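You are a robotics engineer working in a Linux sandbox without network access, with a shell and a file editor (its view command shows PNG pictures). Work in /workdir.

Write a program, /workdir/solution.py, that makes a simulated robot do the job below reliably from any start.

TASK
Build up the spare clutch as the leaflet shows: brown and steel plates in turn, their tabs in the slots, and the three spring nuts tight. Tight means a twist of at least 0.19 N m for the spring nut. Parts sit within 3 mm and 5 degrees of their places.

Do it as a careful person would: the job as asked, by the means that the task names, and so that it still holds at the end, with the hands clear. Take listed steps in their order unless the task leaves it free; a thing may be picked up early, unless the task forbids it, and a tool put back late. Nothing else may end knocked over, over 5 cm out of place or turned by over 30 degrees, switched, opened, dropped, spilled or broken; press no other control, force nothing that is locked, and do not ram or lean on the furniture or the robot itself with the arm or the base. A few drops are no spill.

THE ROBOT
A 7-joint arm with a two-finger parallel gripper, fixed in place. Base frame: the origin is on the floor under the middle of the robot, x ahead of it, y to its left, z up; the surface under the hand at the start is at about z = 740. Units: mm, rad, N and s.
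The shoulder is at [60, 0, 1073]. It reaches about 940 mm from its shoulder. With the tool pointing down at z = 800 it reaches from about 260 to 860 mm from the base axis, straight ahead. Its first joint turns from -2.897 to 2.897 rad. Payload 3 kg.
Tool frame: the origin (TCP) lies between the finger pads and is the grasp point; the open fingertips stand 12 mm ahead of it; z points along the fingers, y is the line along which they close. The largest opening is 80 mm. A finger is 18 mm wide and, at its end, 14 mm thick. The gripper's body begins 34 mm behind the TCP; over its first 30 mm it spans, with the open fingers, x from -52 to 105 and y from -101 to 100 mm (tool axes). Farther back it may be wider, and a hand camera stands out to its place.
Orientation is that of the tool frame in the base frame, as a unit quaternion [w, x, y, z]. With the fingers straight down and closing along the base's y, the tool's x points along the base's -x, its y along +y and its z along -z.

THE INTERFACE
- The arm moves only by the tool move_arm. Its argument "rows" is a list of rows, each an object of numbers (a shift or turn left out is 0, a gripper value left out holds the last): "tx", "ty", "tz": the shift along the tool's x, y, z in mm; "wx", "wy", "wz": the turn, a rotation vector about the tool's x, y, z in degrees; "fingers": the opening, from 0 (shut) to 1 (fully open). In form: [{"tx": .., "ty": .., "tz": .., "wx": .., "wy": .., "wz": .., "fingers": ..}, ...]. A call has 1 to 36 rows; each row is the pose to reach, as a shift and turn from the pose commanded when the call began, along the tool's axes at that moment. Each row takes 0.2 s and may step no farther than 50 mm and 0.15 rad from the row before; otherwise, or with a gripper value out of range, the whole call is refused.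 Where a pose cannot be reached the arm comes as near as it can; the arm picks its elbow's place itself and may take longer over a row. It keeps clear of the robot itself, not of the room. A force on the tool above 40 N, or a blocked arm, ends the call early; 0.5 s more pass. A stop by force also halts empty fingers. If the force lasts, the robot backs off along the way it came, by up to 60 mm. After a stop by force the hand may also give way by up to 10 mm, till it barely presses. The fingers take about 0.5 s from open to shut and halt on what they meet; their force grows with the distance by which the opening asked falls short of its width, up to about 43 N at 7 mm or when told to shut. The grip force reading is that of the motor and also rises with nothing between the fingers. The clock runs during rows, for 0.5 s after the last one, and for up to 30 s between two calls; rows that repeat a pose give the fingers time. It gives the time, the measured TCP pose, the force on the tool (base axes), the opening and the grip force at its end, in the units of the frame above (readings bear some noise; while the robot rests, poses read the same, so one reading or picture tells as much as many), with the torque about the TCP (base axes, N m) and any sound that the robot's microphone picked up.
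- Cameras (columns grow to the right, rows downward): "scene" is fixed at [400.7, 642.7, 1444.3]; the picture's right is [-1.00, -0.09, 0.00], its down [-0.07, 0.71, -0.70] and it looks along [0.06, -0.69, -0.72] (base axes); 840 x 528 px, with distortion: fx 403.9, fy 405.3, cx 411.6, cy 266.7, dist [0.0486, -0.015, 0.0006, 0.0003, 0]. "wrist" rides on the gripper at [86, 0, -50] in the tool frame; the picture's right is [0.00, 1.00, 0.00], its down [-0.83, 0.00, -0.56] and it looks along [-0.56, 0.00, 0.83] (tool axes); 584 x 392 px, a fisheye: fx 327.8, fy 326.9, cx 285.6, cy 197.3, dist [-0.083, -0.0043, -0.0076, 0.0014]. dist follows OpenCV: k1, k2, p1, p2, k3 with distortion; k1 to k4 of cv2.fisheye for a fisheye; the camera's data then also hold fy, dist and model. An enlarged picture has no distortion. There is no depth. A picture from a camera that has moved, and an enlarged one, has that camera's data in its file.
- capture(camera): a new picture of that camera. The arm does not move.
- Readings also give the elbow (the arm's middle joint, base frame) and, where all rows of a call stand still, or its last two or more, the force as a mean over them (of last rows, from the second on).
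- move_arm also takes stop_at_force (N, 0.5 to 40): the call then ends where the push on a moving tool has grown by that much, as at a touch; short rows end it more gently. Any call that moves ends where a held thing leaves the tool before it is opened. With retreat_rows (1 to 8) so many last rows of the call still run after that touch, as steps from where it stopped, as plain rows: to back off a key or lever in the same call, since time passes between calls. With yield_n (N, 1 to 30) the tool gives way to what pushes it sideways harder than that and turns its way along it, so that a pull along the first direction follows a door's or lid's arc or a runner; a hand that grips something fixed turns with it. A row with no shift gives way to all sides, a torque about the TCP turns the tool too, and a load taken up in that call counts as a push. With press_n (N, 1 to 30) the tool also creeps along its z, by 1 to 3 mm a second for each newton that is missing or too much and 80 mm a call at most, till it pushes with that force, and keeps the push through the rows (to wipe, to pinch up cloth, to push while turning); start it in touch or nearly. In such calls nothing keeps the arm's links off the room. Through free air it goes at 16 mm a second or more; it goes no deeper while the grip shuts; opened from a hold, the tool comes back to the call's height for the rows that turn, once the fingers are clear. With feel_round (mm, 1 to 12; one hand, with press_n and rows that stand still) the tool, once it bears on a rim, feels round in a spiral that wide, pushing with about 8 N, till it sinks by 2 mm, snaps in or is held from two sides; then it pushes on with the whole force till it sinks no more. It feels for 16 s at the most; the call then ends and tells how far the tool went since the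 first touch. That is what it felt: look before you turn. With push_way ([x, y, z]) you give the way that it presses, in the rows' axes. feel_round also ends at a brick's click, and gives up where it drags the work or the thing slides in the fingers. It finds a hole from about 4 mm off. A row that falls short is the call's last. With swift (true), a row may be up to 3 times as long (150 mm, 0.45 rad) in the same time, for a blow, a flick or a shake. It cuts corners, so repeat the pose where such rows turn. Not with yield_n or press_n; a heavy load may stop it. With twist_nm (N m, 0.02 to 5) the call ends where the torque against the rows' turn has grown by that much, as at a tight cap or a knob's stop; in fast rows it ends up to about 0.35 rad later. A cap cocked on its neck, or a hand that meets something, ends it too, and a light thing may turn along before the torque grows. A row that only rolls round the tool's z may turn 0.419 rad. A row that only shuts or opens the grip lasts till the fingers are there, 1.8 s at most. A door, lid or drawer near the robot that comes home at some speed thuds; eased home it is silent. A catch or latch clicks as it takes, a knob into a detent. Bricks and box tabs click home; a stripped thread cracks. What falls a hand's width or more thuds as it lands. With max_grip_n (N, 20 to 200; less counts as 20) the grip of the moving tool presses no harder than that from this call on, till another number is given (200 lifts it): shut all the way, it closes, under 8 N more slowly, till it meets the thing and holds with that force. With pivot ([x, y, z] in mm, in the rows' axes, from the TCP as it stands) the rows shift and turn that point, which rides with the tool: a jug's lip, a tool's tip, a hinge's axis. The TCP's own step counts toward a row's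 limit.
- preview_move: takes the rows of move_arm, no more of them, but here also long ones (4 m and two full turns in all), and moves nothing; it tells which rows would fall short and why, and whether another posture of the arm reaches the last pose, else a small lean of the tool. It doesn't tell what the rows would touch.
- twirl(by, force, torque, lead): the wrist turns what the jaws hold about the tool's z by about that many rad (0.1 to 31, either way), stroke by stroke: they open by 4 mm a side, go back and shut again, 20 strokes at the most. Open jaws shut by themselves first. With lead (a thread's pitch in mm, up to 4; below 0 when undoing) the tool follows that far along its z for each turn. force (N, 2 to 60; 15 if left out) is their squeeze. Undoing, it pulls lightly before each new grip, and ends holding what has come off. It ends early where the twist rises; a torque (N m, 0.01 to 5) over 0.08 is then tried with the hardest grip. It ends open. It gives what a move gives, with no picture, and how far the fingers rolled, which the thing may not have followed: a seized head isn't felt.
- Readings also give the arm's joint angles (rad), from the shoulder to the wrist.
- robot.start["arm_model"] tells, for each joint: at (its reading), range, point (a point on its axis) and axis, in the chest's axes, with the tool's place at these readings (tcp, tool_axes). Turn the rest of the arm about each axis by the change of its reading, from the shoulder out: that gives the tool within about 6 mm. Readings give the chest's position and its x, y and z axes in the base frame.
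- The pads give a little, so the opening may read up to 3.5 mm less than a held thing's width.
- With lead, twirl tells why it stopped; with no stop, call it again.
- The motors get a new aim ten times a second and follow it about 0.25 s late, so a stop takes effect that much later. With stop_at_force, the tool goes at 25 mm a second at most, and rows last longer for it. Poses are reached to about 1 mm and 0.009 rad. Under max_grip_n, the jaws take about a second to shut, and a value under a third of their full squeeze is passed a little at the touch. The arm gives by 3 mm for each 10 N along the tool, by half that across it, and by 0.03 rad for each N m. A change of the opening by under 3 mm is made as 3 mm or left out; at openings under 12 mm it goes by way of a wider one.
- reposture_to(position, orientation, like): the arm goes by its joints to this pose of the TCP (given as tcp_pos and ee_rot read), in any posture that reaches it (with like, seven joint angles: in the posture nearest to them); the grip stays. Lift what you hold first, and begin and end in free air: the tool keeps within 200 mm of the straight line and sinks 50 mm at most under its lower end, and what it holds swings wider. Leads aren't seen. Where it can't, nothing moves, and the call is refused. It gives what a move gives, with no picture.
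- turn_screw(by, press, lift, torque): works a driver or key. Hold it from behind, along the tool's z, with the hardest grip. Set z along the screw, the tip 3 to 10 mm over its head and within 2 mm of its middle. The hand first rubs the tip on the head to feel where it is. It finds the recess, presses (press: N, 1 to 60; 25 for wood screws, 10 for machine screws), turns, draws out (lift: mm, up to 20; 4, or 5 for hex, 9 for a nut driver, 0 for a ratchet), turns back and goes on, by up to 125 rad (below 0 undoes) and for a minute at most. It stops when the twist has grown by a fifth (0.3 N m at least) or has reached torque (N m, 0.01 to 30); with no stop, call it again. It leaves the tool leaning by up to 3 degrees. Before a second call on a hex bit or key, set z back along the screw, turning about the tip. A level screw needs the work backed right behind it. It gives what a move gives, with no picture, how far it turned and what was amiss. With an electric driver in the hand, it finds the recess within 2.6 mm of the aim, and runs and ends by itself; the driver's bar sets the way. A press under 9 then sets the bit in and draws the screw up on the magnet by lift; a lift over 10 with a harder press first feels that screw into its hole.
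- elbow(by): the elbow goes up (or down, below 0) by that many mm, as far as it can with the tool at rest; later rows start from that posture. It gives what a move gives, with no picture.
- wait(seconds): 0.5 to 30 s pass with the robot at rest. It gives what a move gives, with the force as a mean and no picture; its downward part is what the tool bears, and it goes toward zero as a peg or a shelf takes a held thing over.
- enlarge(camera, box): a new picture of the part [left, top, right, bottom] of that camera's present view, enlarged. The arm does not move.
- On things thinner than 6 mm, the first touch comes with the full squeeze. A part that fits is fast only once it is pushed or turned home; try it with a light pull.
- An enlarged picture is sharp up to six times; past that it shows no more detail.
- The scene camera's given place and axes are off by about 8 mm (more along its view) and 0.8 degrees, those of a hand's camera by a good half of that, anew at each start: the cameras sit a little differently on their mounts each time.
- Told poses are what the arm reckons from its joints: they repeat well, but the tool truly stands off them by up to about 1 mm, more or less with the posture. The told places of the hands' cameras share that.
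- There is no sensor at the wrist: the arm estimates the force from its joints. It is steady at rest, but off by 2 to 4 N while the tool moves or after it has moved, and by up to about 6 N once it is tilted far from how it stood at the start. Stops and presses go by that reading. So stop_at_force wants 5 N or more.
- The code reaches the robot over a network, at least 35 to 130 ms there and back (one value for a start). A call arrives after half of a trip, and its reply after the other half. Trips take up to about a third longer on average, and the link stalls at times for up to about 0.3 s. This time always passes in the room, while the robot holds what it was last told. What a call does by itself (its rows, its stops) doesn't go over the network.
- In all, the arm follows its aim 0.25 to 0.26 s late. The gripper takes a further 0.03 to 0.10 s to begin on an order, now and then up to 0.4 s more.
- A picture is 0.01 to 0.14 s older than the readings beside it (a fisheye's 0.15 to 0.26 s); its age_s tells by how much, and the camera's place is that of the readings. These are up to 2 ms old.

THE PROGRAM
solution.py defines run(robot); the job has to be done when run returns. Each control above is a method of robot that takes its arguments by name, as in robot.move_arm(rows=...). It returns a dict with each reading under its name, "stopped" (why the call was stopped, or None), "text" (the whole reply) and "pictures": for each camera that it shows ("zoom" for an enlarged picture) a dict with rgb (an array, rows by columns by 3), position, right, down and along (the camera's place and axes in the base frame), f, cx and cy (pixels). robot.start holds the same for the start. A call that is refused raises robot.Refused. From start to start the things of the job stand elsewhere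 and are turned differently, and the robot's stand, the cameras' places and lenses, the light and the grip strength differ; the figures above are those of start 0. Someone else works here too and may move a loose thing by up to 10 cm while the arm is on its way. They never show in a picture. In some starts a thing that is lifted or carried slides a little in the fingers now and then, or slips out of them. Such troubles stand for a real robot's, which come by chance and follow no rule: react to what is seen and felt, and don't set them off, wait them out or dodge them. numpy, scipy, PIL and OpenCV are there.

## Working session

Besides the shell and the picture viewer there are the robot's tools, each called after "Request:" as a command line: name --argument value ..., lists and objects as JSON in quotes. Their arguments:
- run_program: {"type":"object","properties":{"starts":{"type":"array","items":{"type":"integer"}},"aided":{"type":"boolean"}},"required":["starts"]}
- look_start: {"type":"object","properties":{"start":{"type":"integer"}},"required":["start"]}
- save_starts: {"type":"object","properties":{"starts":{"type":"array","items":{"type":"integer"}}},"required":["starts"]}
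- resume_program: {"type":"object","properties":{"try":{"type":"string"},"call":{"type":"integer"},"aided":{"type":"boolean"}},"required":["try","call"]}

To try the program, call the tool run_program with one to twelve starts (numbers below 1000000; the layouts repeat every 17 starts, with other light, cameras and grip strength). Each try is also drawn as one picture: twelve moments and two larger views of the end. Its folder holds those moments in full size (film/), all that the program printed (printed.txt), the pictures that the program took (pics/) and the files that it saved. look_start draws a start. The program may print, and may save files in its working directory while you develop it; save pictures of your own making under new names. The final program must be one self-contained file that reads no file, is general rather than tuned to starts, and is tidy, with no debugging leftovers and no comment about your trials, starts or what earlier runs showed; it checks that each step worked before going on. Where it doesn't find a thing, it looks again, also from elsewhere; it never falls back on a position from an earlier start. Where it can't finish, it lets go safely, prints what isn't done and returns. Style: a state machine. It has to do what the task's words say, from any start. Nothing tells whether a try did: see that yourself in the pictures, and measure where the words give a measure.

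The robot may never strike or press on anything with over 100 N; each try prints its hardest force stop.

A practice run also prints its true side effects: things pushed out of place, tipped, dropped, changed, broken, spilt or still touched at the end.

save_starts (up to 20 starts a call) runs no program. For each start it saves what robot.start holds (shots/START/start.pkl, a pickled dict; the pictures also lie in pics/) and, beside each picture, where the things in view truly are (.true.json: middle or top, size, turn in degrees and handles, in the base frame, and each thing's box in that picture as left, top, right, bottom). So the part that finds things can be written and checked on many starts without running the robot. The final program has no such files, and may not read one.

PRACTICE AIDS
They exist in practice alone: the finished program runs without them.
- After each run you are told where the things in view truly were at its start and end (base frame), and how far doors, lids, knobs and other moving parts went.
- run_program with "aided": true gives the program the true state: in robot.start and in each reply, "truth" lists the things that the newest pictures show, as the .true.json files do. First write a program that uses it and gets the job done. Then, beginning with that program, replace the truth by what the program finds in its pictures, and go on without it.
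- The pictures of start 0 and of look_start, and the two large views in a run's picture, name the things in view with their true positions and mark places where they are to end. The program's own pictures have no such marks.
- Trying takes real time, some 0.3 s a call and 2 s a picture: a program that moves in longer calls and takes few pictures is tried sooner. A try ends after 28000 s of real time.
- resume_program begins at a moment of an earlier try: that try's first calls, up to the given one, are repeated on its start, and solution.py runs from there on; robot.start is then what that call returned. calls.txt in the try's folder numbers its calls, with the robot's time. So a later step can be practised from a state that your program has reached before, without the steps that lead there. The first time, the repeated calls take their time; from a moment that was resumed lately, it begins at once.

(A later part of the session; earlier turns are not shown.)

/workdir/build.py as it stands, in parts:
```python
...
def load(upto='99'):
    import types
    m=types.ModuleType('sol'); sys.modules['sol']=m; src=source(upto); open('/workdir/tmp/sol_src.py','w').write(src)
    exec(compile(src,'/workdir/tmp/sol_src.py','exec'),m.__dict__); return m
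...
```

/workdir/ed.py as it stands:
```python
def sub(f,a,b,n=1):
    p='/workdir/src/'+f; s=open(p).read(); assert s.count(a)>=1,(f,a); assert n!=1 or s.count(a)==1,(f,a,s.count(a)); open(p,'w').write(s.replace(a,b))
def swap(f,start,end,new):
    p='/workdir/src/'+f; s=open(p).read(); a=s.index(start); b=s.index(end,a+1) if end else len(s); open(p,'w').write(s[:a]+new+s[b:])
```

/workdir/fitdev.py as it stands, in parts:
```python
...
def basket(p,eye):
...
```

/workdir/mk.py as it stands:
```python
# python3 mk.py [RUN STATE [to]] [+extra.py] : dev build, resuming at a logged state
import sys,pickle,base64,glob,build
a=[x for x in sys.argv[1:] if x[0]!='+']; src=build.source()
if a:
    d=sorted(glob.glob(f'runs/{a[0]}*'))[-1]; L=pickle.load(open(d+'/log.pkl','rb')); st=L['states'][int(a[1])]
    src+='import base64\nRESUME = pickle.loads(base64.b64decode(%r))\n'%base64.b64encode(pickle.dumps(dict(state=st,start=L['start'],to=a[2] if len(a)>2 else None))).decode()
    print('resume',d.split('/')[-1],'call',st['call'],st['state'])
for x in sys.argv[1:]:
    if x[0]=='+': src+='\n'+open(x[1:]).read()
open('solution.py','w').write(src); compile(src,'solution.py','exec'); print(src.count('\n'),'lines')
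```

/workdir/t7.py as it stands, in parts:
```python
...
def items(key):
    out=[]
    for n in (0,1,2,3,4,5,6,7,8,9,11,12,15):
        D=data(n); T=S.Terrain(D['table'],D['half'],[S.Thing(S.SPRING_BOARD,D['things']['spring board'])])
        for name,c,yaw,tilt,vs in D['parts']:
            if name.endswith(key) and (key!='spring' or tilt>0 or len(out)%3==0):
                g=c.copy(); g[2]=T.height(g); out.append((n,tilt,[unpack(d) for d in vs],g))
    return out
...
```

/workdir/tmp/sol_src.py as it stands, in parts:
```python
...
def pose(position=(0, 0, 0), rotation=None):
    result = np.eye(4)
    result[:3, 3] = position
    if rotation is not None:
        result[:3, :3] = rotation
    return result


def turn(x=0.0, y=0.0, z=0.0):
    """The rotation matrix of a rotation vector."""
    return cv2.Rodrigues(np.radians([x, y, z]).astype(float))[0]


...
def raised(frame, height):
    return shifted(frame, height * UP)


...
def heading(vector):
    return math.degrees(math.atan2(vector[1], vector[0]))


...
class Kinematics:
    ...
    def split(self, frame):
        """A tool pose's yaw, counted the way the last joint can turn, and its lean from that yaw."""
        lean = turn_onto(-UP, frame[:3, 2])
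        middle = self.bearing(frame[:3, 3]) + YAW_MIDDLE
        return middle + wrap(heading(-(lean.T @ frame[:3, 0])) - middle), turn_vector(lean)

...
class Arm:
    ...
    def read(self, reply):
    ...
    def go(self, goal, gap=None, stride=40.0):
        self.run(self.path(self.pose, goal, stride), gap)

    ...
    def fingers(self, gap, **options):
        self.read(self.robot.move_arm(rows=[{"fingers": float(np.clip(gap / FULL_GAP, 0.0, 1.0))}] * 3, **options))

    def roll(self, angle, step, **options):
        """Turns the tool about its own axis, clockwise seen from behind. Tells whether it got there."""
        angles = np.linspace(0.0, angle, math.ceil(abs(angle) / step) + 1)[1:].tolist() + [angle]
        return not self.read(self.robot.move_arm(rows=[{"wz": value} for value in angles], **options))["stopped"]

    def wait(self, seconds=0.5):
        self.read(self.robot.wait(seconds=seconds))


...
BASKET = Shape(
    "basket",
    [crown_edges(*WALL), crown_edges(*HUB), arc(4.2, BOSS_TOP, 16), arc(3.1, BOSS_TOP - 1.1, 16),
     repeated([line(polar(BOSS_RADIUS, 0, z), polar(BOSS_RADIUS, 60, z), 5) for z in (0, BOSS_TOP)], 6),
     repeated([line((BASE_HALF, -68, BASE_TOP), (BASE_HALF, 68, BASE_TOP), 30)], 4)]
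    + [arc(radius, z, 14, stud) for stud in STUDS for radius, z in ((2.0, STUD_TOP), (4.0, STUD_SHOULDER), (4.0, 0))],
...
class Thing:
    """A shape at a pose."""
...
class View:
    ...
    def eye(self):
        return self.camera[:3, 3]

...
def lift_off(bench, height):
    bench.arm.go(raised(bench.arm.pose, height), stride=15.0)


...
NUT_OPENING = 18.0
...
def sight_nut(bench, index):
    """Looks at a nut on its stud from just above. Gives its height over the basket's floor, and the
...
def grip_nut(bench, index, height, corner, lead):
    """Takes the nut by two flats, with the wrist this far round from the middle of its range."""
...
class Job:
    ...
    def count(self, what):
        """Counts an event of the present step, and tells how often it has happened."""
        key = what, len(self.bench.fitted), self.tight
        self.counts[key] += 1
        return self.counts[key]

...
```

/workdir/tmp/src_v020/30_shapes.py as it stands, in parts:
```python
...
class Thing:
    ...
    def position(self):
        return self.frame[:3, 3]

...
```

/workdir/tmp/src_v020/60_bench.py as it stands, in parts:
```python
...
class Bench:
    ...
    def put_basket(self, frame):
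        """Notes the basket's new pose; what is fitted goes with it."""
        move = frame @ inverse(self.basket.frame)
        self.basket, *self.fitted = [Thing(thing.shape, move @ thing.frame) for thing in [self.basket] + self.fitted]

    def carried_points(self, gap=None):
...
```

```bash
cd /workdir && cat > tmp/x_torque.py <<'E'
def nut_yaw(robot):
    r = robot.capture(camera='wrist')
    return [(t['centre'], t['yaw']) for t in r['truth'] if 'spring nut' in t['name'] and abs(t['centre'][0]-552)<5]
def measure(arm, tag, n=16):
    T=[]
    for _ in range(n):
        arm.wait(); T.append(arm.reply['torque'][2])
    print(tag, 'yaw %.2f' % arm.kinematics.split(arm.pose)[0], 'gap', arm.gap, 'Tz %.3f +- %.3f' % (np.mean(T), np.std(T)/n**.5), 'F', arm.force, arm.reply['grasp_force'])
def tighten(arm):
    robot = arm.robot
    print(nut_yaw(robot))
    arm.roll(66, 6); measure(arm, 'free')
    for k in range(14):
        arm.roll(4, 2); measure(arm, 'at %d' % (70+4*k))
        if k % 2: print(nut_yaw(robot))
    arm.fingers(NUT_OPENING); measure(arm, 'open'); print(nut_yaw(robot))
    return True
E
python3 mk.py 021_start27 105 +tmp/x_torque.py
```

```text
resume 021_start27 call 573 screw
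2357 lines
```

Request:
resume_program --try "021_start27" --call 573 --aided true

```text
start 27: the program ran to its end; ended at 1558 s after 291 calls; force stops 0; side effects: none; picture: runs/022_start27/film.png
truly, at the start (base frame, mm): clutch basket middle [539.0, 326.0, 785.0], turned -44.0 degrees; brown friction plate middle [257.0, 386.0, 758.0], turned -53.0 degrees; steel clutch plate middle [170.0, 503.0, 758.0], turned -53.0 degrees; brown friction plate middle [287.0, 590.0, 758.0], turned -53.0 degrees; steel clutch plate middle [374.0, 473.0, 758.0], turned -53.0 degrees; brown friction plate middle [830.0, 78.0, 758.0], turned -46.0 degrees; clutch pusher middle [579.0, 95.0, 756.0], turned -59.0 degrees; pressure plate middle [708.0, 190.0, 767.0], turned -159.0 degrees; red clutch spring middle [746.0, 14.0, 758.0], turned -157.0 degrees; red clutch spring middle [790.0, 4.0, 758.0], turned 109.0 degrees; red clutch spring middle [561.0, 16.0, 749.0], turned 154.0 degrees; spring nut middle [622.0, 83.0, 754.0], turned -60.0 degrees; spring nut middle [634.0, 267.0, 745.0], turned 9.0 degrees; spring nut middle [550.0, 75.0, 754.0], turned -128.0 degrees; clutch plate board middle [272.0, 488.0, 748.0], turned -53.0 degrees
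truly, at the end (base frame, mm): clutch basket middle [537.0, 326.0, 785.0], turned -44.0 degrees; steel clutch plate middle [536.0, 326.0, 792.0], turned -104.0 degrees; brown friction plate middle [537.0, 326.0, 795.0], turned 76.0 degrees; pressure plate middle [536.0, 326.0, 806.0], turned -165.0 degrees; red clutch spring middle [543.0, 304.0, 809.0], turned -19.0 degrees; red clutch spring middle [552.0, 341.0, 809.0], turned 122.0 degrees; red clutch spring middle [515.0, 331.0, 809.0], turned 112.0 degrees; spring nut middle [552.0, 342.0, 823.0], turned -30.0 degrees; spring nut middle [515.0, 331.0, 823.0], turned -68.0 degrees; spring nut middle [543.0, 305.0, 823.0], turned -56.0 degrees; clutch leaflet middle [745.0, 449.0, 873.0], turned -45.0 degrees; clutch spring board middle [724.0, 81.0, 750.0], turned -46.0 degrees; clutch plate board middle [272.0, 488.0, 748.0], turned -53.0 degrees; yellow nut driver middle [663.0, -26.0, 764.0], turned -46.0 degrees
[0] screw step 13 call 574 t 1247 cpu 2
    #0 basket basket v0 q 0.81 [536.6 325.7 783.8] tilt 0.0 yaw 136.0 err [-0.4 -0.3 -0.2] tilt 0 yaw -44.0
    #1 nut nut v1 q 0.83 [552.  341.9 817.7] tilt 0.2 yaw 158.0 err [ 0.  -0.2 -1. ] tilt 0 yaw 68.0
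      nut at [ 0.21 -0.3  33.84] yaw -22.0
[([552.0, 342.0, 824.0], 68.0)]
free yaw 91.94 gap 9.6 Tz -0.061 +- 0.003 F [1.54 1.28 0.48] 23.8
at 70 yaw 88.06 gap 9.6 Tz -0.071 +- 0.005 F [ 0.71  1.31 -0.48] 24.0
at 74 yaw 84.16 gap 9.6 Tz 0.010 +- 0.004 F [ 0.8   0.94 -0.73] 24.3
[([552.0, 342.0, 823.0], -6.0)]
at 78 yaw 79.86 gap 9.6 Tz -0.054 +- 0.002 F [ 1.83  0.43 -1.26] 24.1
at 82 yaw 75.87 gap 9.6 Tz 0.004 +- 0.004 F [ 1.02  0.14 -1.18] 23.7
[([552.0, 342.0, 823.0], -14.0)]
at 86 yaw 72.18 gap 9.6 Tz -0.044 +- 0.003 F [ 1.42  0.59 -1.24] 24.2
at 90 yaw 68.24 gap 9.6 Tz -0.004 +- 0.003 F [ 1.2  -0.11  0.48] 24.3
[([552.0, 342.0, 823.0], -20.0)]
at 94 yaw 64.11 gap 9.6 Tz 0.026 +- 0.004 F [0.95 0.19 1.21] 23.9
at 98 yaw 60.16 gap 9.6 Tz 0.020 +- 0.007 F [ 1.    1.2  -0.43] 23.7
[([552.0, 342.0, 823.0], -27.0)]
at 102 yaw 56.21 gap 9.6 Tz 0.057 +- 0.004 F [ 1.89  1.5  -0.24] 24.5
at 106 yaw 52.10 gap 9.9 Tz -0.122 +- 0.003 F [ 4.96  2.74 -1.19] 24.2
[([552.0, 342.0, 823.0], -29.0)]
at 110 yaw 48.31 gap 10.1 Tz -0.053 +- 0.005 F [ 0.58 -0.35 -0.1 ] 23.9
at 114 yaw 43.94 gap 10.4 Tz -0.049 +- 0.006 F [ 0.71  1.17 -0.82] 23.7
[([552.0, 342.0, 823.0], -30.0)]
at 118 yaw 40.13 gap 10.7 Tz -0.104 +- 0.004 F [ 0.89  1.61 -0.82] 24.2
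at 122 yaw 36.25 gap 10.7 Tz -0.052 +- 0.004 F [ 1.58  1.28 -0.83] 23.7
[([552.0, 342.0, 823.0], -30.0)]
open yaw 36.25 gap 17.7 Tz -0.085 +- 0.003 F [ 1.57  1.27 -0.77] 0.1
[([552.0, 342.0, 823.0], -30.0)]
[2] finish step 13 call 863 t 1555 cpu 5
The clutch is built and its three nuts are tight.
```

```bash
cd /workdir && cat > t18.py <<'E'
import pickle,glob,sys,numpy as np
for d in sorted(glob.glob('runs/02[01]_start*')):
    try: L=pickle.load(open(d+'/log.pkl','rb'))
    except Exception as e: continue
    st=L['states']; calls=L['calls']
    g=[c[2]['grasp_force'] for c in calls if c[1].get('max_grip_n')==200]
    end=open(d+'/printed.txt').read().count('nuts are tight.')
    # truth yaw of each nut on its stud, view by view
    seq={}
    for f in L['fits']:
        if f[0]=='nut':
            t=[t for t in L['views'][f[1][0]]['truth'] if 'spring nut' in t['name'] and np.linalg.norm(np.array(t['centre'][:2])-f[3][:2,3])<4]
            if t: seq.setdefault(tuple((f[3][:2,3]/12).round()),[]).append((t[0]['yaw'],f[1][0],f[3][:2,3]))
    out=[]
    for k,v in seq.items():
        last=[t for V in L['views'][v[-1][1]+1:] for t in (V['truth'] or []) if 'spring nut' in t['name'] and np.linalg.norm(np.array(t['centre'][:2])-v[0][2])<4]
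        if last: out.append((v[0][0],last[-1]['yaw'],(v[0][0]-last[-1]['yaw']+180)%360-180))
    print(d[5:], 'grip first %.0f last %.0f'%(g[0],g[-1]) if g else '', end, out)
E
python3 t18.py; grep -n "DRIVER" src/30_shapes.py; sed -n '/^HEX_FLATS/,/^def within/p' src/30_shapes.py | head -120
```

```text
020_start17 grip first 39 last 39 1 [(30.0, 27.0, 3.0), (-180.0, 176.0, 4.0)]
020_start18 grip first 31 last 31 0 []
020_start19 grip first 36 last 36 1 [(14.0, 8.0, 6.0), (178.0, 173.0, 5.0)]
020_start20 grip first 23 last 23 1 [(42.0, 50.0, -8.0), (-138.0, -133.0, -5.0)]
020_start21 grip first 20 last 20 1 [(-16.0, -4.0, -12.0), (105.0, -4.0, 109.0), (-45.0, -39.0, -6.0)]
020_start22 grip first 24 last 24 0 []
020_start23 grip first 36 last 36 1 [(9.0, 5.0, 4.0), (100.0, 95.0, 5.0)]
020_start29 grip first 32 last 32 1 [(-2.0, -2.0, 0.0), (117.0, 116.0, 1.0)]
021_start18 grip first 31 last 31 0 []
021_start22 grip first 24 last 24 1 [(117.0, 121.0, -4.0), (116.0, 119.0, -3.0)]
021_start24 grip first 38 last 38 1 [(61.0, 58.0, 3.0), (-15.0, -21.0, 6.0)]
021_start25 grip first 38 last 37 0 []
021_start26 grip first 33 last 33 0 [(-77.0, -78.0, 1.0)]
021_start27 grip first 24 last 24 1 [(-75.0, -68.0, -7.0), (-59.0, -56.0, -3.0), (-149.0, 68.0, 143.0)]
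021_start28 grip first 24 last 24 1 [(-174.0, -166.0, -8.0), (-54.0, -51.0, -3.0)]
021_start30 grip first 35 last 35 0 []
021_start31 grip first 27 last 27 1 [(-81.0, -74.0, -7.0), (9.0, 9.0, 0.0)]
021_start32 grip first 24 last 24 0 []
021_start33 grip first 34 last 34 0 []
296:DRIVER, DRIVER_AXIS = driver_shape(), 15.0
```

```bash
cd /workdir && sed -n '/^def driver_shape/,/^DRIVER, /p' src/30_shapes.py; grep -n "FLANGE_TOP\|KNOB_\|HEX_FLATS" src/30_shapes.py | head -8; cat > tmp/x_torque.py <<'E'
def nut_yaw(robot, at):
    r = robot.capture(camera='wrist')
    return [t['yaw'] for t in r['truth'] if 'spring nut' in t['name'] and math.dist(t['centre'][:2], at[:2])<5], [(t['centre'], t['yaw']) for t in r['truth'] if 'basket' in t['name']]
def short(r): return {k: r[k] for k in ('stopped', 'force', 'torque', 'finger_gap', 'grasp_force', 'tcp_pos')}
def screw(job):
    bench, arm = job.bench, job.bench.arm; robot = arm.robot
    height, corner = sight_nut(bench, job.tight)
    grip_nut(bench, job.tight, height, corner, 60); at = arm.position.copy()
    tighten(arm)
    def again(tag, lower=0.0):
        arm.fingers(NUT_OPENING); print(tag, nut_yaw(robot, at)); lift_off(bench, 20)
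        height, corner = sight_nut(bench, job.tight)
        grip_nut(bench, job.tight, height - lower, corner, 30)
    again('slow')
    arm.roll(24, 24); print(short(arm.reply)); again('fast')
    r = arm.read(robot.twirl(by=0.5, force=60, torque=0.4)); print(r['text'][:100], r['text'][-400:]); again('twirl')
    for p in (10, 20, 30):
        r = arm.read(robot.move_arm(rows=[{'tz': 0}] * 8, press_n=p)); print(short(r))
        for k in range(4):
            r = arm.read(robot.move_arm(rows=[{'wz': 2 * (j + 1)} for j in range(4)], press_n=p)); print(short(r))
            if arm.gap > 10.3: break
        arm.go(raised(arm.pose, 3))
        again('press %d' % p)
    arm.fingers(NUT_OPENING); lift_off(bench, 20)
Job.screw = screw
E
python3 mk.py 021_start27 105 +tmp/x_torque.py
```

```text
def driver_shape():
    """The nut driver's frame lies in the middle of its axis, x pointing to the socket."""
    profile = [(-115, 0), (-114, 7), (-111, 12.5), (-106, 16), (-99, 17.3), (-63, 17.3), (-48, 16), (-33, 13.3),
               (-25, 13.2), (-16, 14.3), (-11, 13), (-8, 9), (-7, 3.6), (86, 3.6), (93, 6.6), (116, 6.6)]
    edges = [line((x0, side * r0, 0), (x1, side * r1, 0), round(math.hypot(x1 - x0, r1 - r0) / 3))
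             for (x0, r0), (x1, r1) in zip(profile, profile[1:]) for side in (-1, 1)]
    edges += [line((x, -10, z), (x, 10, z), 10) for x, z in ((-99, 14), (-32, 11))]
    points = slab(0, 0, 116, 18, 0)
    heights = np.interp(points[:, 0], *zip(*profile)) ** 2 - points[:, 1] ** 2
    return Shape("nut driver", edges, tops=[(points + np.sqrt(np.abs(heights))[:, None] * UP)[heights > 0]])


DRIVER, DRIVER_AXIS = driver_shape(), 15.0
193:COVER_RADIUS, COVER_THICKNESS, KNOB_RADIUS, KNOB_TOP = 51.6, 3.6, 11.5, 20.0
201:    return inside | (r < KNOB_RADIUS - 0.2) & (z > 0.1) & (z < KNOB_TOP - 0.2) & (r + z < KNOB_RADIUS + KNOB_TOP - 1.2)
207:     arc(KNOB_RADIUS - 1, KNOB_TOP, 24), arc(KNOB_RADIUS, KNOB_TOP - 1, 24), arc(KNOB_RADIUS, COVER_THICKNESS, 24),
210:    inside_cover, [(0, 0, KNOB_RADIUS, 5, KNOB_TOP - 1)], depth=45.0)
216:FLANGE_RADIUS, FLANGE_TOP, HEX_RADIUS, HEX_FLATS, NUT_TOP, NUT_BORE = 8.5, 1.5, 5.8, 10.0, 11.0, 3.3
232:    hexagon = r * np.cos(np.radians(30 - angle)) < HEX_FLATS / 2 - 0.1
233:    flange = (r < FLANGE_RADIUS - 0.1) & (z < FLANGE_TOP - 0.1)
250:    [arc(FLANGE_RADIUS, 0, 32), arc(FLANGE_RADIUS, FLANGE_TOP, 32), arc(NUT_BORE, NUT_TOP, 18), arc(NUT_BORE, 0, 18),
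resume 021_start27 call 573 screw
2365 lines
```

Request:
resume_program --try "021_start27" --call 573 --aided true

```text
start 27: the program ran to its end; ended at 1515 s after 143 calls; force stops 0; side effects: none; picture: runs/023_start27/film.png
truly, at the start (base frame, mm): clutch basket middle [539.0, 326.0, 785.0], turned -44.0 degrees; brown friction plate middle [257.0, 386.0, 758.0], turned -53.0 degrees; steel clutch plate middle [170.0, 503.0, 758.0], turned -53.0 degrees; brown friction plate middle [287.0, 590.0, 758.0], turned -53.0 degrees; steel clutch plate middle [374.0, 473.0, 758.0], turned -53.0 degrees; brown friction plate middle [830.0, 78.0, 758.0], turned -46.0 degrees; clutch pusher middle [579.0, 95.0, 756.0], turned -59.0 degrees; pressure plate middle [708.0, 190.0, 767.0], turned -159.0 degrees; red clutch spring middle [746.0, 14.0, 758.0], turned -157.0 degrees; red clutch spring middle [790.0, 4.0, 758.0], turned 109.0 degrees; red clutch spring middle [561.0, 16.0, 749.0], turned 154.0 degrees; spring nut middle [622.0, 83.0, 754.0], turned -60.0 degrees; spring nut middle [634.0, 267.0, 745.0], turned 9.0 degrees; spring nut middle [550.0, 75.0, 754.0], turned -128.0 degrees; clutch plate board middle [272.0, 488.0, 748.0], turned -53.0 degrees
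truly, at the end (base frame, mm): clutch basket middle [537.0, 326.0, 785.0], turned -44.0 degrees; brown friction plate middle [537.0, 326.0, 785.0], turned -104.0 degrees; brown friction plate middle [537.0, 326.0, 790.0], turned -105.0 degrees; brown friction plate middle [537.0, 326.0, 795.0], turned 76.0 degrees; pressure plate middle [537.0, 326.0, 806.0], turned -165.0 degrees; red clutch spring middle [543.0, 304.0, 809.0], turned -19.0 degrees; red clutch spring middle [552.0, 341.0, 809.0], turned 123.0 degrees; red clutch spring middle [515.0, 331.0, 809.0], turned 112.0 degrees; spring nut middle [552.0, 342.0, 823.0], turned -35.0 degrees; spring nut middle [515.0, 331.0, 823.0], turned -68.0 degrees; spring nut middle [543.0, 305.0, 823.0], turned -56.0 degrees; clutch leaflet middle [745.0, 449.0, 873.0], turned -45.0 degrees
: None, 'force': [-3.4, -1.3, 9.3], 'torque': [-0.09, 0.28, 0.14], 'finger_gap': 9.6, 'grasp_force': 23.3, 'tcp_pos': [552.1, 341.9, 832.4]}
{'stopped': None, 'force': [-2.7, -2.4, 10.3], 'torque': [-0.03, 0.28, 0.27], 'finger_gap': 9.9, 'grasp_force': 23.8, 'tcp_pos': [552.2, 341.7, 832.0]}
{'stopped': None, 'force': [-3.2, -4.1, 8.2], 'torque': [-0.1, 0.31, 0.26], 'finger_gap': 10.4, 'grasp_force': 24.7, 'tcp_pos': [552.4, 341.4, 832.0]}
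press 10 ([-28.0], [([537.0, 326.0, 785.0], -44.0)])
    #8 basket basket v8 q 0.57 [537.  326.3 782.4] tilt 0.1 yaw 135.9 err [-0.   0.3 -1.6] tilt 0 yaw -44.0
    #9 nut nut v9 q 0.69 [552.3 342.7 816.3] tilt 0.3 yaw -177.6 err [ 0.3  0.8 -1.3] tilt 0 yaw -28.0
      nut at [ 0.55 -0.26 33.74] yaw 2.4
{'stopped': None, 'force': [-6.8, -4.8, 19.2], 'torque': [-0.04, 0.23, -0.09], 'finger_gap': 9.6, 'grasp_force': 23.5, 'tcp_pos': [551.9, 342.2, 832.0]}
{'stopped': None, 'force': [-6.4, -4.2, 21.8], 'torque': [-0.01, 0.22, 0.2], 'finger_gap': 9.6, 'grasp_force': 24.3, 'tcp_pos': [552.1, 342.0, 831.9]}
{'stopped': None, 'force': [-5.7, -4.7, 17.9], 'torque': [-0.18, 0.24, 0.3], 'finger_gap': 9.9, 'grasp_force': 23.5, 'tcp_pos': [552.2, 342.0, 832.0]}
{'stopped': None, 'force': [-7.4, -7.7, 21.4], 'torque': [-0.12, 0.19, 0.14], 'finger_gap': 10.4, 'grasp_force': 24.0, 'tcp_pos': [552.3, 341.8, 832.0]}
press 20 ([-35.0], [([537.0, 326.0, 785.0], -44.0)])
    #10 basket basket v10 q 0.42 [536.7 326.7 782.2] tilt 0.0 yaw 136.3 err [-0.3  0.7 -1.8] tilt 0 yaw -44.0
Setback: the basket is not where it was.
[1] recover step 13 call 638 t 1354 cpu 8
Setback: the basket is not to be made out.
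[2] recover step 13 call 648 t 1372 cpu 11
Setback: the basket is not to be made out.
[3] recover step 13 call 658 t 1394 cpu 15
Setback: the basket is not to be made out.
[4] recover step 13 call 668 t 1416 cpu 18
Setback: the basket is not to be made out.
[5] recover step 13 call 678 t 1438 cpu 21
Setback: the basket is not to be made out.
[6] recover step 13 call 688 t 1458 cpu 23
Setback: the basket is not to be made out.
[7] recover step 13 call 698 t 1478 cpu 25
Setback: the basket is not to be made out.
[8] recover step 13 call 708 t 1498 cpu 27
solution.py:1146: RuntimeWarning: invalid value encountered in cast
  local = np.rint((points - self.frame[:3, 3]) @ self.frame[:3, :2]).astype(int)
Setback: there is no place to look from.
[9] give_up step 13 call 714 t 1510 cpu 28
Not done: 2 of 3 nuts are tight; still to be fitted: nothing.
```

```bash
cd /workdir && cut -c1-330 runs/023_start27/printed.txt | head -48; cat show.py | head -50; python3 - <<'E'
import pickle
L=pickle.load(open('/workdir/runs/023_start27/log.pkl','rb'))
for i,c in enumerate(L['calls']):
    if 'joint angles' in c[2] and i%5==0 and i<90: print(i,c[0],c[2]['joint angles'],c[2]['elbow'])
E
```

```text
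[0] screw step 13 call 574 t 1247 cpu 1
    #0 basket basket v0 q 0.82 [536.7 325.6 783.8] tilt 0.0 yaw 135.9 err [-0.3 -0.4 -0.2] tilt 0 yaw -44.0
    #1 nut nut v1 q 0.82 [552.  341.8 817.8] tilt 0.2 yaw 158.1 err [ 0.  -0.3 -0.9] tilt 0 yaw 68.0
      nut at [ 0.27 -0.25 33.95] yaw -21.9
      tighten True 9.6 [ 1.8  2.7 -0.7] [-0.11, 0.18, -0.01] 23.7 yaw 140.2
      tighten True 9.6 [ 2.4  0.3 -0.2] [-0.06, 0.4, -0.05] 24.0 yaw 122.1
      tighten True 9.6 [0.6 2.3 0. ] [-0.12, 0.37, 0.06] 24.6 yaw 104.1
      tighten True 9.6 [-0.1  2.3  0.1] [-0.04, 0.13, 0.02] 24.1 yaw 85.9
      tighten True 9.6 [-0.1  1.4 -0.3] [0.0, 0.05, 0.06] 24.6 yaw 68.2
      tighten True 10.4 [ 1.8  0.6 -0.1] [-0.08, 0.12, 0.02] 24.3 yaw 50.2
slow ([-27.0], [([537.0, 326.0, 785.0], -44.0)])
    #2 basket basket v2 q 0.80 [537.1 325.6 783.8] tilt 0.0 yaw 136.0 err [ 0.1 -0.4 -0.2] tilt 0 yaw -44.0
    #3 nut nut v3 q 0.81 [552.4 341.5 817.9] tilt 0.1 yaw -176.5 err [ 0.4 -0.5  0.2] tilt 0 yaw -27.0
      nut at [ 0.06 -0.05 34.02] yaw 3.5
{'stopped': None, 'force': [0.3, 2.0, -0.8], 'torque': [-0.15, 0.11, 0.05], 'finger_gap': 10.7, 'grasp_force': 23.7, 'tcp_pos': [552.1, 342.0, 833.5]}
fast ([-27.0], [([537.0, 326.0, 785.0], -44.0)])
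    #4 basket basket v4 q 0.78 [537.2 325.8 783.6] tilt 0.0 yaw 135.9 err [ 0.2 -0.2 -0.4] tilt 0 yaw -44.0
    #5 nut nut v5 q 0.79 [552.5 342.  817.4] tilt 0.0 yaw -177.2 err [ 0.5  0.  -0.3] tilt 0 yaw -27.0
      nut at [ 0.31 -0.24 33.77] yaw 2.8
time: 1306.3
tcp_pos: [551.8, 341.3, 832.6]
ee_rot: [0.0, 0.732, -0.681, 0.0]
force: [0.7, 2.2, -1.4 1.8, 341.3, 832.6]
ee_rot: [0.0, 0.732, -0.681, 0.0]
force: [0.7, 2.2, -1.4]
mean force: [0.76, 2.35, -0.92]
torque: [-0.17, 0.1, -0.08]
finger_gap: 16.8
grasp_force: 0.0
joint angles: [1.042, 0.559, -0.438, 2.021, 0.386, 0.641, -1.293]
elbow: [207.0, 181.8, 1301.0]
chest position: [-0.1, -0.2, 1073.1]
chest axes: [[1.0, 0.0, 0.0], [0.0, 1.0, 0.0], [0.0, 0.0, 1.0]]
fingers rolled: 0.506
strokes: 1
twirl ([-28.0], [([537.0, 326.0, 785.0], -44.0)])
    #6 basket basket v6 q 0.73 [536.8 326.2 783.1] tilt 0.1 yaw 135.9 err [-0.2  0.1 -0.9] tilt 0 yaw -44.0
    #7 nut nut v7 q 0.77 [552.3 342.4 816.9] tilt 0.2 yaw -177.3 err [ 0.3  0.5 -0.7] tilt 0 yaw -28.0
      nut at [ 0.29 -0.35 33.7 ] yaw 2.7
{'stopped': None, 'force': [-3.4, -1.3, 9.3], 'torque': [-0.09, 0.28, 0.14], 'finger_gap': 9.6, 'grasp_force': 23.3, 'tcp_pos': [552.1, 341.9, 832.4]}
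{'stopped': None, 'force': [-2.7, -2.4, 10.3], 'torque': [-0.03, 0.28, 0.27], 'finger_gap': 9.9, 'grasp_force': 23.8, 'tcp_pos': [552.2, 341.7, 832.0]}
{'stopped': None, 'force': [-3.2, -4.1, 8.2], 'torque': [-0.1, 0.31, 0.26], 'finger_gap': 10.4, 'grasp_force': 24.7, 'tcp_pos': [552.4, 341.4, 832.0]}
press 10 ([-28.0], [([537.0, 326.0, 785.0], -44.0)])
    #8 basket basket v8 q 0.57 [537.  326.3 782.4] tilt 0.1 yaw 135.9 err [-0.   0.3 -1.6] tilt 0 yaw -44.0
    #9 nut nut v9 q 0.69 [552.3 342.7 816.3] tilt 0.3 yaw -177.6 err [ 0.3  0.8 -1.3] tilt 0 yaw -28.0
      nut at [ 0.55 -0.26 33.74] yaw 2.4
{'stopped': None, 'force': [-6.8, -4.8, 19.2], 'torque': [-0.04, 0.23, -0.09], 'finger_gap': 9.6, 'grasp_force': 23.5, 'tcp_pos': [551.9, 342.2, 832.0]}
{'stopped': None, 'force': [-6.4, -4.2, 21.8], 'torque': [-0.01, 0.22, 0.2], 'finger_gap': 9.6, 'grasp_force': 24.3, 'tcp_pos': [552.1, 342.0, 831.9]}
# python3 show.py RUN COLS SIZE fit#... | vN ; draws logged fits
from dev import *
import sys
def load_log(run):
    f=sorted(glob.glob(f'/workdir/runs/{run}*/log.pkl'))[-1]; return pickle.load(open(f,'rb'))
def view(L,i):
    d=L['views'][i]; v=S.View(dict(d['lens'],rgb=cv2.imdecode(d['jpg'],1)[...,::-1]),d['camera'],d['tool'],d['gap'],d['cast']); v.number=i; return v
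SHAPES={x.name:x for x in list(S.LOOKS)+[S.BASKET,S.LEAFLET,S.PLATE_BOARD,S.SPRING_BOARD]}
def bench_at(L,k):
    st=L['states'][k]; b=S.Bench.__new__(S.Bench); un=lambda t: t and S.Thing(SHAPES[t[0]],t[1])
    b.arm=S.Arm.__new__(S.Arm); b.arm.kinematics=S.Kinematics(L['start']); b.arm.read(st['reply'])
    b.reaches,b.bearing=b.arm.kinematics.reaches,b.arm.kinematics.bearing
    b.eye=S.Eye.__new__(S.Eye); b.eye.arm=b.arm; b.eye.mount,b.eye.cast,b.eye.lens,b.eye.size=st['mount'],st['cast'],st['lens'],st['size']
    b.table=S.Table(*st['table']); b.basket,b.leaflet,b.plate_board,b.spring_board=map(un,st['fixed'])
    b.loose,b.fitted,b.held,b.held_width=list(map(un,st['loose'])),list(map(un,st['fitted'])),un(st['held']),st['held_width']
    part=st['part'] and next((t for t in b.loose if np.allclose(t.frame,st['part'][1])),un(st['part']))
    return b,part
def label(im,t): cv2.putText(im,t,(5,int(im.shape[0]*.06)),0,im.shape[0]/700,(0,255,255),max(1,im.shape[0]//350)); return im
if __name__=='__main__':
    L=load_log(sys.argv[1]); ims=[]
    for a in sys.argv[4:]:
        if a[0]=='v':
            r=[int(x) for x in a[1:].split('-')]
            ims+=[label(bgr(view(L,i)),'v%d'%i) for i in range(r[0],r[-1]+1)]; continue
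        tag,nums,name,frame,q,pts=L['fits'][int(a)]
        for i,P in zip(nums,pts):
            v=view(L,i); im=bgr(v)
            for p in v.project(P): cv2.circle(im,(int(p[0]*8),int(p[1]*8)),9,(0,255,255),-1,cv2.LINE_AA,3)
            ims.append(label(im,'#%s %s v%d q%.2f'%(a,tag,i,q)))
    mont(ims,'tmp/m.png',int(sys.argv[2]),int(sys.argv[3]),gain=False)
0 wait [1.55, 0.806, -1.012, 1.974, 0.901, 0.897, 0.442] [136.1, 257.0, 1259.9]
5 move_arm [1.093, 0.574, -0.492, 2.011, 0.438, 0.665, -2.445] [201.9, 189.0, 1299.0]
10 move_arm [1.304, 0.661, -0.716, 1.995, 0.658, 0.73, -1.321] [176.1, 220.0, 1284.0]
15 move_arm [1.407, 0.675, -0.84, 1.993, 0.719, 0.799, -0.733] [160.1, 227.0, 1284.9]
20 move_arm [1.21, 0.614, -0.611, 2.005, 0.543, 0.688, -1.902] [188.1, 204.9, 1292.0]
25 move_arm [1.297, 0.606, -0.712, 2.007, 0.583, 0.742, -1.504] [175.0, 208.0, 1297.1]
30 move_arm [1.197, 0.613, -0.6, 2.004, 0.543, 0.688, -1.894] [190.0, 203.9, 1292.1]
35 move_arm [1.054, 0.517, -0.454, 2.026, 0.356, 0.672, -1.274] [200.9, 174.2, 1311.0]
40 move_arm [0.935, 0.538, -0.332, 2.019, 0.3, 0.63, -1.742] [216.9, 167.9, 1304.1]
45 move_arm [0.976, 0.545, -0.372, 2.023, 0.333, 0.63, -1.489] [213.1, 173.1, 1302.9]
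55 move_arm [0.929, 0.536, -0.321, 2.026, 0.286, 0.618, -1.717] [218.1, 168.0, 1305.1]
60 move_arm [0.986, 0.548, -0.38, 2.023, 0.344, 0.628, -1.346] [212.1, 175.1, 1303.0]
65 wait [1.058, 0.48, -0.463, 2.028, 0.325, 0.703, -0.998] [196.0, 166.0, 1318.9]
75 wait [0.969, 0.218, -0.372, 2.098, 0.073, 0.824, -2.135] [166.0, 100.9, 1365.1]
85 wait [0.977, 0.218, -0.38, 2.103, 0.068, 0.815, -2.143] [165.1, 102.0, 1365.0]
```

```bash
cd /workdir && sed -n 48,56p runs/023_start27/printed.txt | cut -c1-200; python3 show.py 023_start27 3 620 0 8 10 v11-13
```

```text
{'stopped': None, 'force': [-6.4, -4.2, 21.8], 'torque': [-0.01, 0.22, 0.2], 'finger_gap': 9.6, 'grasp_force': 24.3, 'tcp_pos': [552.1, 342.0, 831.9]}
{'stopped': None, 'force': [-5.7, -4.7, 17.9], 'torque': [-0.18, 0.24, 0.3], 'finger_gap': 9.9, 'grasp_force': 23.5, 'tcp_pos': [552.2, 342.0, 832.0]}
{'stopped': None, 'force': [-7.4, -7.7, 21.4], 'torque': [-0.12, 0.19, 0.14], 'finger_gap': 10.4, 'grasp_force': 24.0, 'tcp_pos': [552.3, 341.8, 832.0]}
press 20 ([-35.0], [([537.0, 326.0, 785.0], -44.0)])
    #10 basket basket v10 q 0.42 [536.7 326.7 782.2] tilt 0.0 yaw 136.3 err [-0.3  0.7 -1.8] tilt 0 yaw -44.0
Setback: the basket is not where it was.
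[1] recover step 13 call 638 t 1354 cpu 8
Setback: the basket is not to be made out.
[2] recover step 13 call 648 t 1372 cpu 11
```

View /workdir/tmp/m.png

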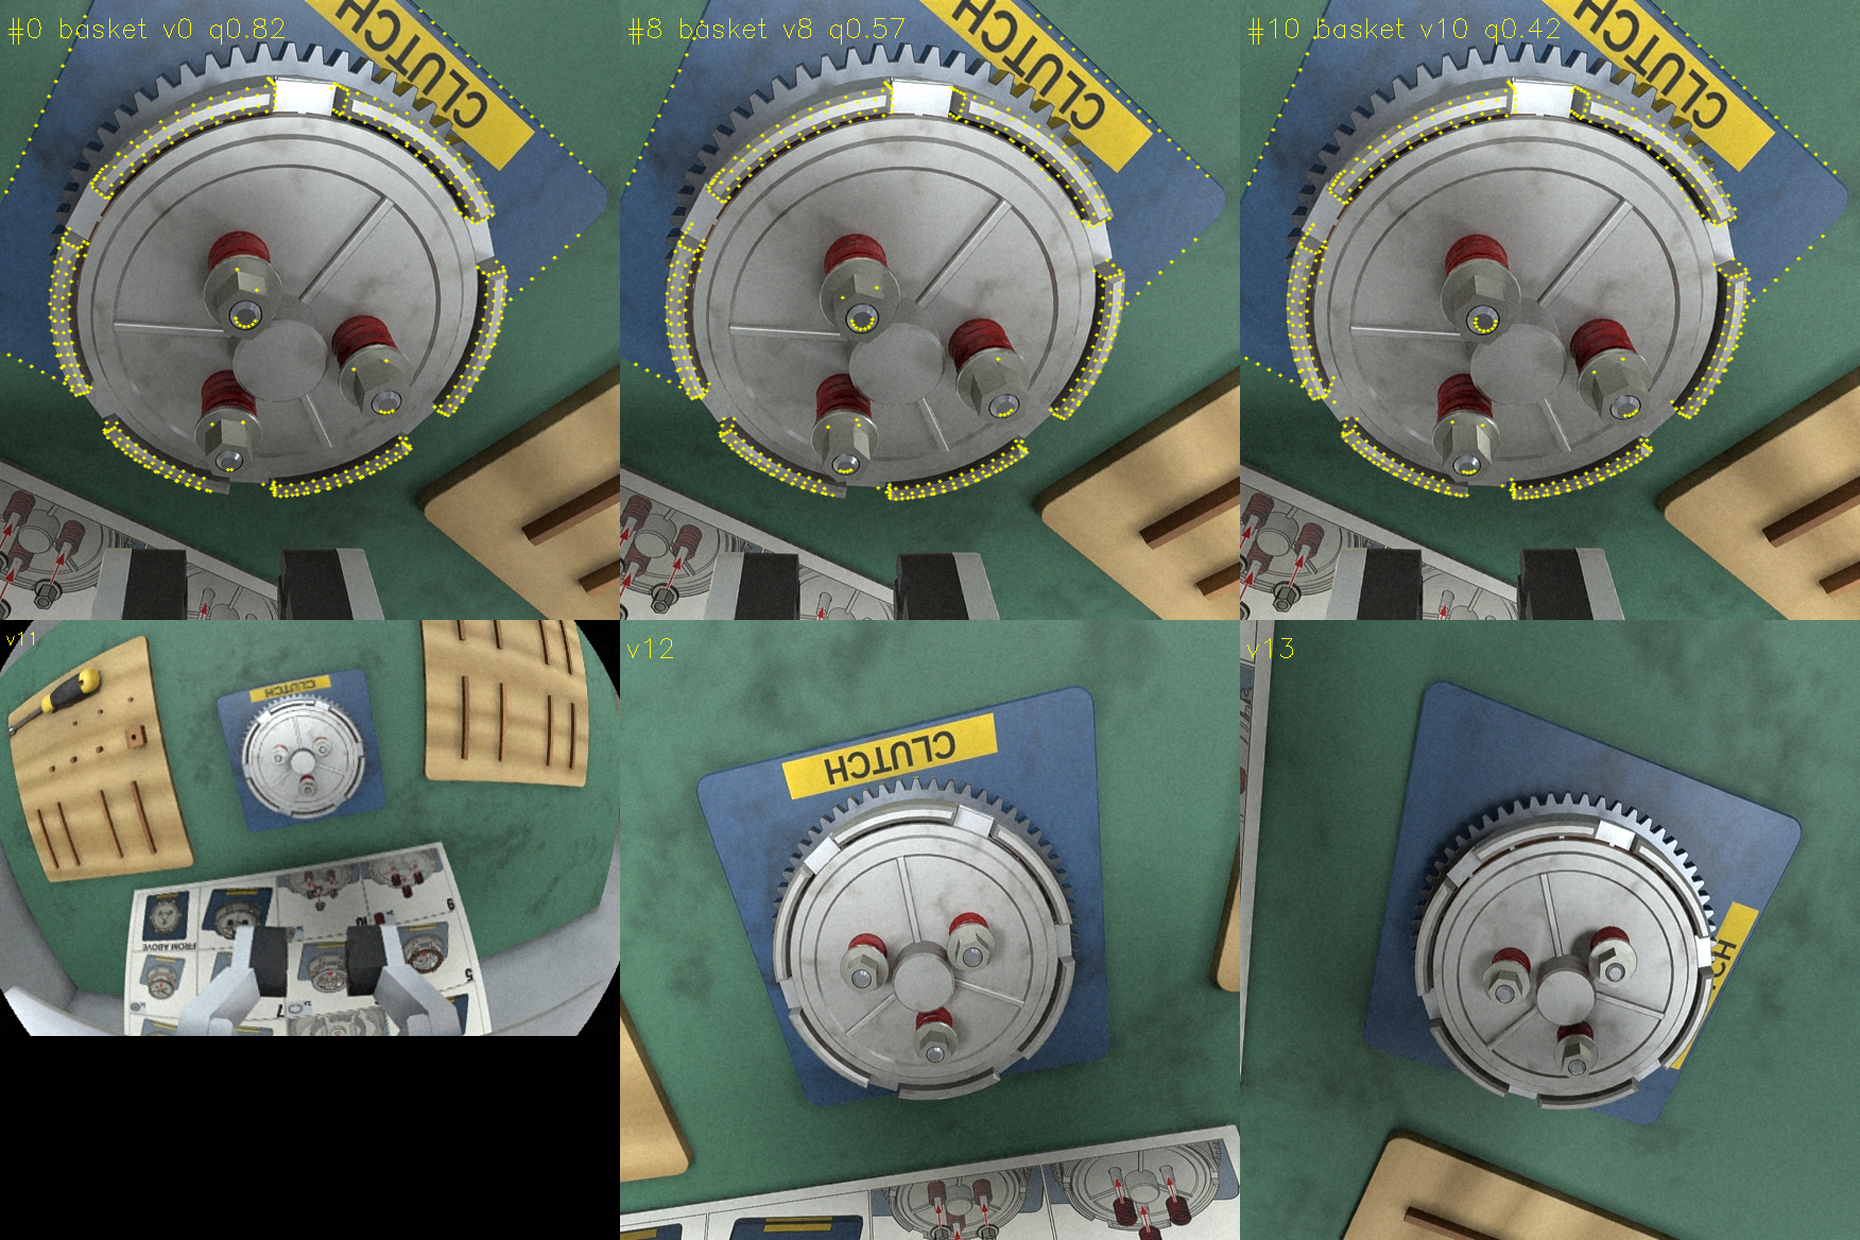

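```bash
cd /workdir && python3 - <<'E'
import pickle,glob,numpy as np,re
for d in ['runs/023_start27','runs/021_start27','runs/021_start33','runs/021_start28']:
    L=pickle.load(open(d+'/log.pkl','rb'))
    e=[np.abs(s['fixed'][0][1][:3,:3].T@s['fixed'][0][1][:3,:3]-np.eye(3)).max() for s in L['states'] if s['fixed'][0]]
    print(d,['%.0e'%x for x in e[::max(1,len(e)//8)]+e[-1:]])
for d in sorted(glob.glob('runs/02[01]_start*')):
    T=[re.match(r'\s+tighten (\w+) ([\d.]+) \[.*?\] \[.*?, .*?, (.*?)\] (?:([\d.]+) )?yaw',l) for l in open(d+'/printed.txt')]
    T=[(float(m[2]),float(m[3]),m[4]) for m in T if m]
    if not T: continue
    cam=[i for i,t in enumerate(T) if t[0]>10.0]
    base=[t[1] for i,t in enumerate(T) if i not in cam and i+1 not in cam]
    print(d[5:],T[0][2],'base %.2f +- %.2f'%(np.mean(base),np.std(base)),[(T[i-1][:2],T[i][:2]) for i in cam])
E
```

```text
runs/023_start27 ['6e-04', '2e-02', '6e-02', '2e-01', '8e-01', '7e+00', '1e+03', '3e+09', '8e+28', '2e+87', '2e+87']
runs/021_start27 ['4e-18', '2e-15', '4e-14', '1e-12', '4e-11', '2e-09', '8e-08', '5e-06', '6e-04', '1e-03']
runs/021_start33 ['1e-16', '1e-16', '7e-16', '2e-15', '9e-15', '4e-14', '1e-13', '1e-13', '1e-13', '1e-13']
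runs/021_start28 ['5e-18', '7e-15', '3e-14', '5e-14', '7e-12', '3e-11', '7e-09', '2e-06', '5e-04', '9e-04']
020_start17 38.6 base 0.02 +- 0.10 [((9.7, 0.28), (10.3, 0.01))]
020_start19 35.9 base 0.20 +- 0.06 [((10.3, 0.34), (10.3, 0.29)), ((9.4, 0.35), (10.5, 0.16)), ((9.4, 0.34), (10.3, 0.34))]
020_start20 22.8 base 0.17 +- 0.11 [((10.5, 0.15), (10.5, 0.17)), ((9.7, 0.31), (10.5, 0.53)), ((10.5, 0.53), (10.5, 0.15))]
020_start21 19.6 base 0.02 +- 0.09 [((10.6, 0.09), (10.6, 0.18)), ((9.6, 0.09), (10.6, 0.03)), ((10.6, 0.03), (10.6, 0.09))]
020_start23 35.8 base 0.14 +- 0.10 [((9.5, 0.47), (10.5, 0.31)), ((9.9, 0.24), (10.5, 0.15)), ((9.5, 0.15), (10.2, 0.12))]
020_start29 32.1 base -0.16 +- 0.08 [((9.5, 0.02), (10.3, -0.11)), ((9.9, -0.04), (10.3, -0.02))]
021_start22 24.1 base -0.06 +- 0.05 [((10.6, -0.02), (10.4, -0.05)), ((9.6, 0.0), (10.2, 0.07)), ((10.2, 0.07), (10.6, -0.02))]
021_start24 37.9 base 0.02 +- 0.08 [((9.6, 0.14), (10.5, 0.01)), ((10.5, 0.01), (10.2, 0.0)), ((9.6, 0.18), (10.5, 0.13))]
021_start26 33.8 base -0.01 +- 0.08 []
021_start27 24.4 base 0.03 +- 0.11 [((9.6, -0.11), (10.7, 0.15)), ((9.6, 0.23), (10.4, 0.05)), ((9.6, 0.0), (10.1, 0.11))]
021_start28 24.4 base 0.05 +- 0.06 [((10.4, 0.05), (10.4, 0.18)), ((10.4, 0.18), (10.4, 0.06)), ((9.7, 0.17), (10.4, 0.05))]
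021_start31 27.0 base -0.02 +- 0.08 [((9.5, -0.02), (10.4, 0.1)), ((10.4, 0.1), (10.4, -0.05))]
```

```bash
cd /workdir && python3 - <<'E'
from ed import *
sub('60_bench.py','''        self.basket, *self.fitted = [Thing(thing.shape, move @ thing.frame) for thing in [self.basket] + self.fitted]
''','''        self.basket, self.fitted = Thing(BASKET, frame), [Thing(thing.shape, move @ thing.frame) for thing in self.fitted]
''')
import pickle
L=pickle.load(open('runs/021_start24/log.pkl','rb'))
print([(i,s['state'],s['call']) for i,s in enumerate(L['states'])][-8:])
E
grep -n "tighten\|nut at" runs/021_start24/printed.txt | tail -16 | cut -c1-120
cat > tmp/x_torque.py <<'E'
def nut_yaw(robot, at):
    r = robot.capture(camera='wrist')
    return [t['yaw'] for t in r['truth'] if 'spring nut' in t['name'] and math.dist(t['centre'][:2], at[:2])<5]
def screw(job):
    bench, arm = job.bench, job.bench.arm; robot = arm.robot
    bench.put_basket(pose(bench.basket.position, turn(z=heading(bench.basket.frame[:, 0]))))
    height, corner = sight_nut(bench, job.tight)
    grip_nut(bench, job.tight, height, corner, 60); at = arm.position.copy()
    tighten(arm); arm.fingers(NUT_OPENING); ref = nut_yaw(robot, at)[0]; print('camout yaw', ref); lift_off(bench, 20)
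    height, corner = sight_nut(bench, job.tight)
    grip_nut(bench, job.tight, height, corner, 0)
    yaw = lambda: arm.kinematics.split(arm.pose)[0]
    y0 = yaw()
    for T in (0.08, 0.12, 0.16, 0.2, 0.24, 0.28, 0.32, 0.36, 0.42, 0.5):
        out = []
        for k in range(4):
            arm.roll(yaw() - y0 - 50, 6)
            t0 = arm.reply['torque'][2]
            done = arm.roll(52, 1.5, twist_nm=T)
            out.append('%s %.0f (%.2f>%.2f g%.1f)' % ('ran' if done else 'STOP', y0 - yaw(), t0, arm.reply['torque'][2], arm.gap))
        print(T, out, nut_yaw(robot, at)[0] - ref)
    print(arm.reply['text'])
    arm.fingers(NUT_OPENING); lift_off(bench, 20)
Job.screw = screw
E
```

```text
[(89, 'choose', 492), (90, 'screw', 492), (91, 'choose', 513), (92, 'screw', 513), (93, 'choose', 529), (94, 'screw', 529), (95, 'choose', 544), (96, 'finish', 544)]
344:      tighten True 9.3 [0.1 1.  0. ] [-0.31, 0.12, 0.03] 38.5 yaw 73.7
345:      tighten True 9.3 [ 0.1 -0.5  0.1] [-0.23, 0.18, 0.11] 38.1 yaw 55.9
346:      tighten True 9.3 [-0.5 -0.7 -0.2] [-0.15, 0.05, -0.06] 37.6 yaw 37.7
347:      tighten True 9.3 [ 0.7 -0.2  0.8] [-0.25, 0.23, 0.21] 38.2 yaw 19.8
348:      tighten True 9.3 [ 0.3 -0.8  0.3] [-0.19, 0.28, -0.08] 38.8 yaw 1.6
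349:      tighten True 9.3 [-4.5  1.4  1.3] [-0.22, 0.02, -0.02] 37.4 yaw -16.4
350:      tighten True 9.3 [ 0.2 -0.5  0.4] [-0.1, 0.26, 0.04] 37.8 yaw -34.2
351:      tighten True 9.3 [-0.3  0.5 -0.1] [-0.27, 0.14, 0.1] 37.3 yaw -52.5
355:      nut at [ 0.21 -0.14 34.1 ] yaw 7.9
356:      tighten True 9.3 [ 0.  -1.3  1.1] [0.07, 0.17, 0.07] 38.0 yaw 110.4
357:      tighten True 9.3 [ 0.5 -0.6  1.2] [-0.06, 0.25, 0.05] 37.5 yaw 91.9
358:      tighten True 9.3 [-0.9 -0.2 -0.3] [-0.24, 0.03, -0.01] 37.9 yaw 74.3
359:      tighten True 9.3 [ 0.4 -2.6  2.1] [0.06, 0.32, 0.05] 38.0 yaw 56.3
360:      tighten True 9.3 [-0.2 -1.8  0.6] [0.04, 0.24, -0.07] 38.1 yaw 38.2
361:      tighten True 9.6 [-0.2 -1.3  0. ] [-0.08, 0.31, 0.18] 38.1 yaw 20.3
362:      tighten True 10.5 [ 0.1 -2.3  0.8] [0.19, 0.11, 0.13] 37.7 yaw 2.2
```

```bash
cd /workdir && python3 mk.py 021_start24 94 +tmp/x_torque.py
```

```text
resume 021_start24 call 529 screw
2364 lines
```

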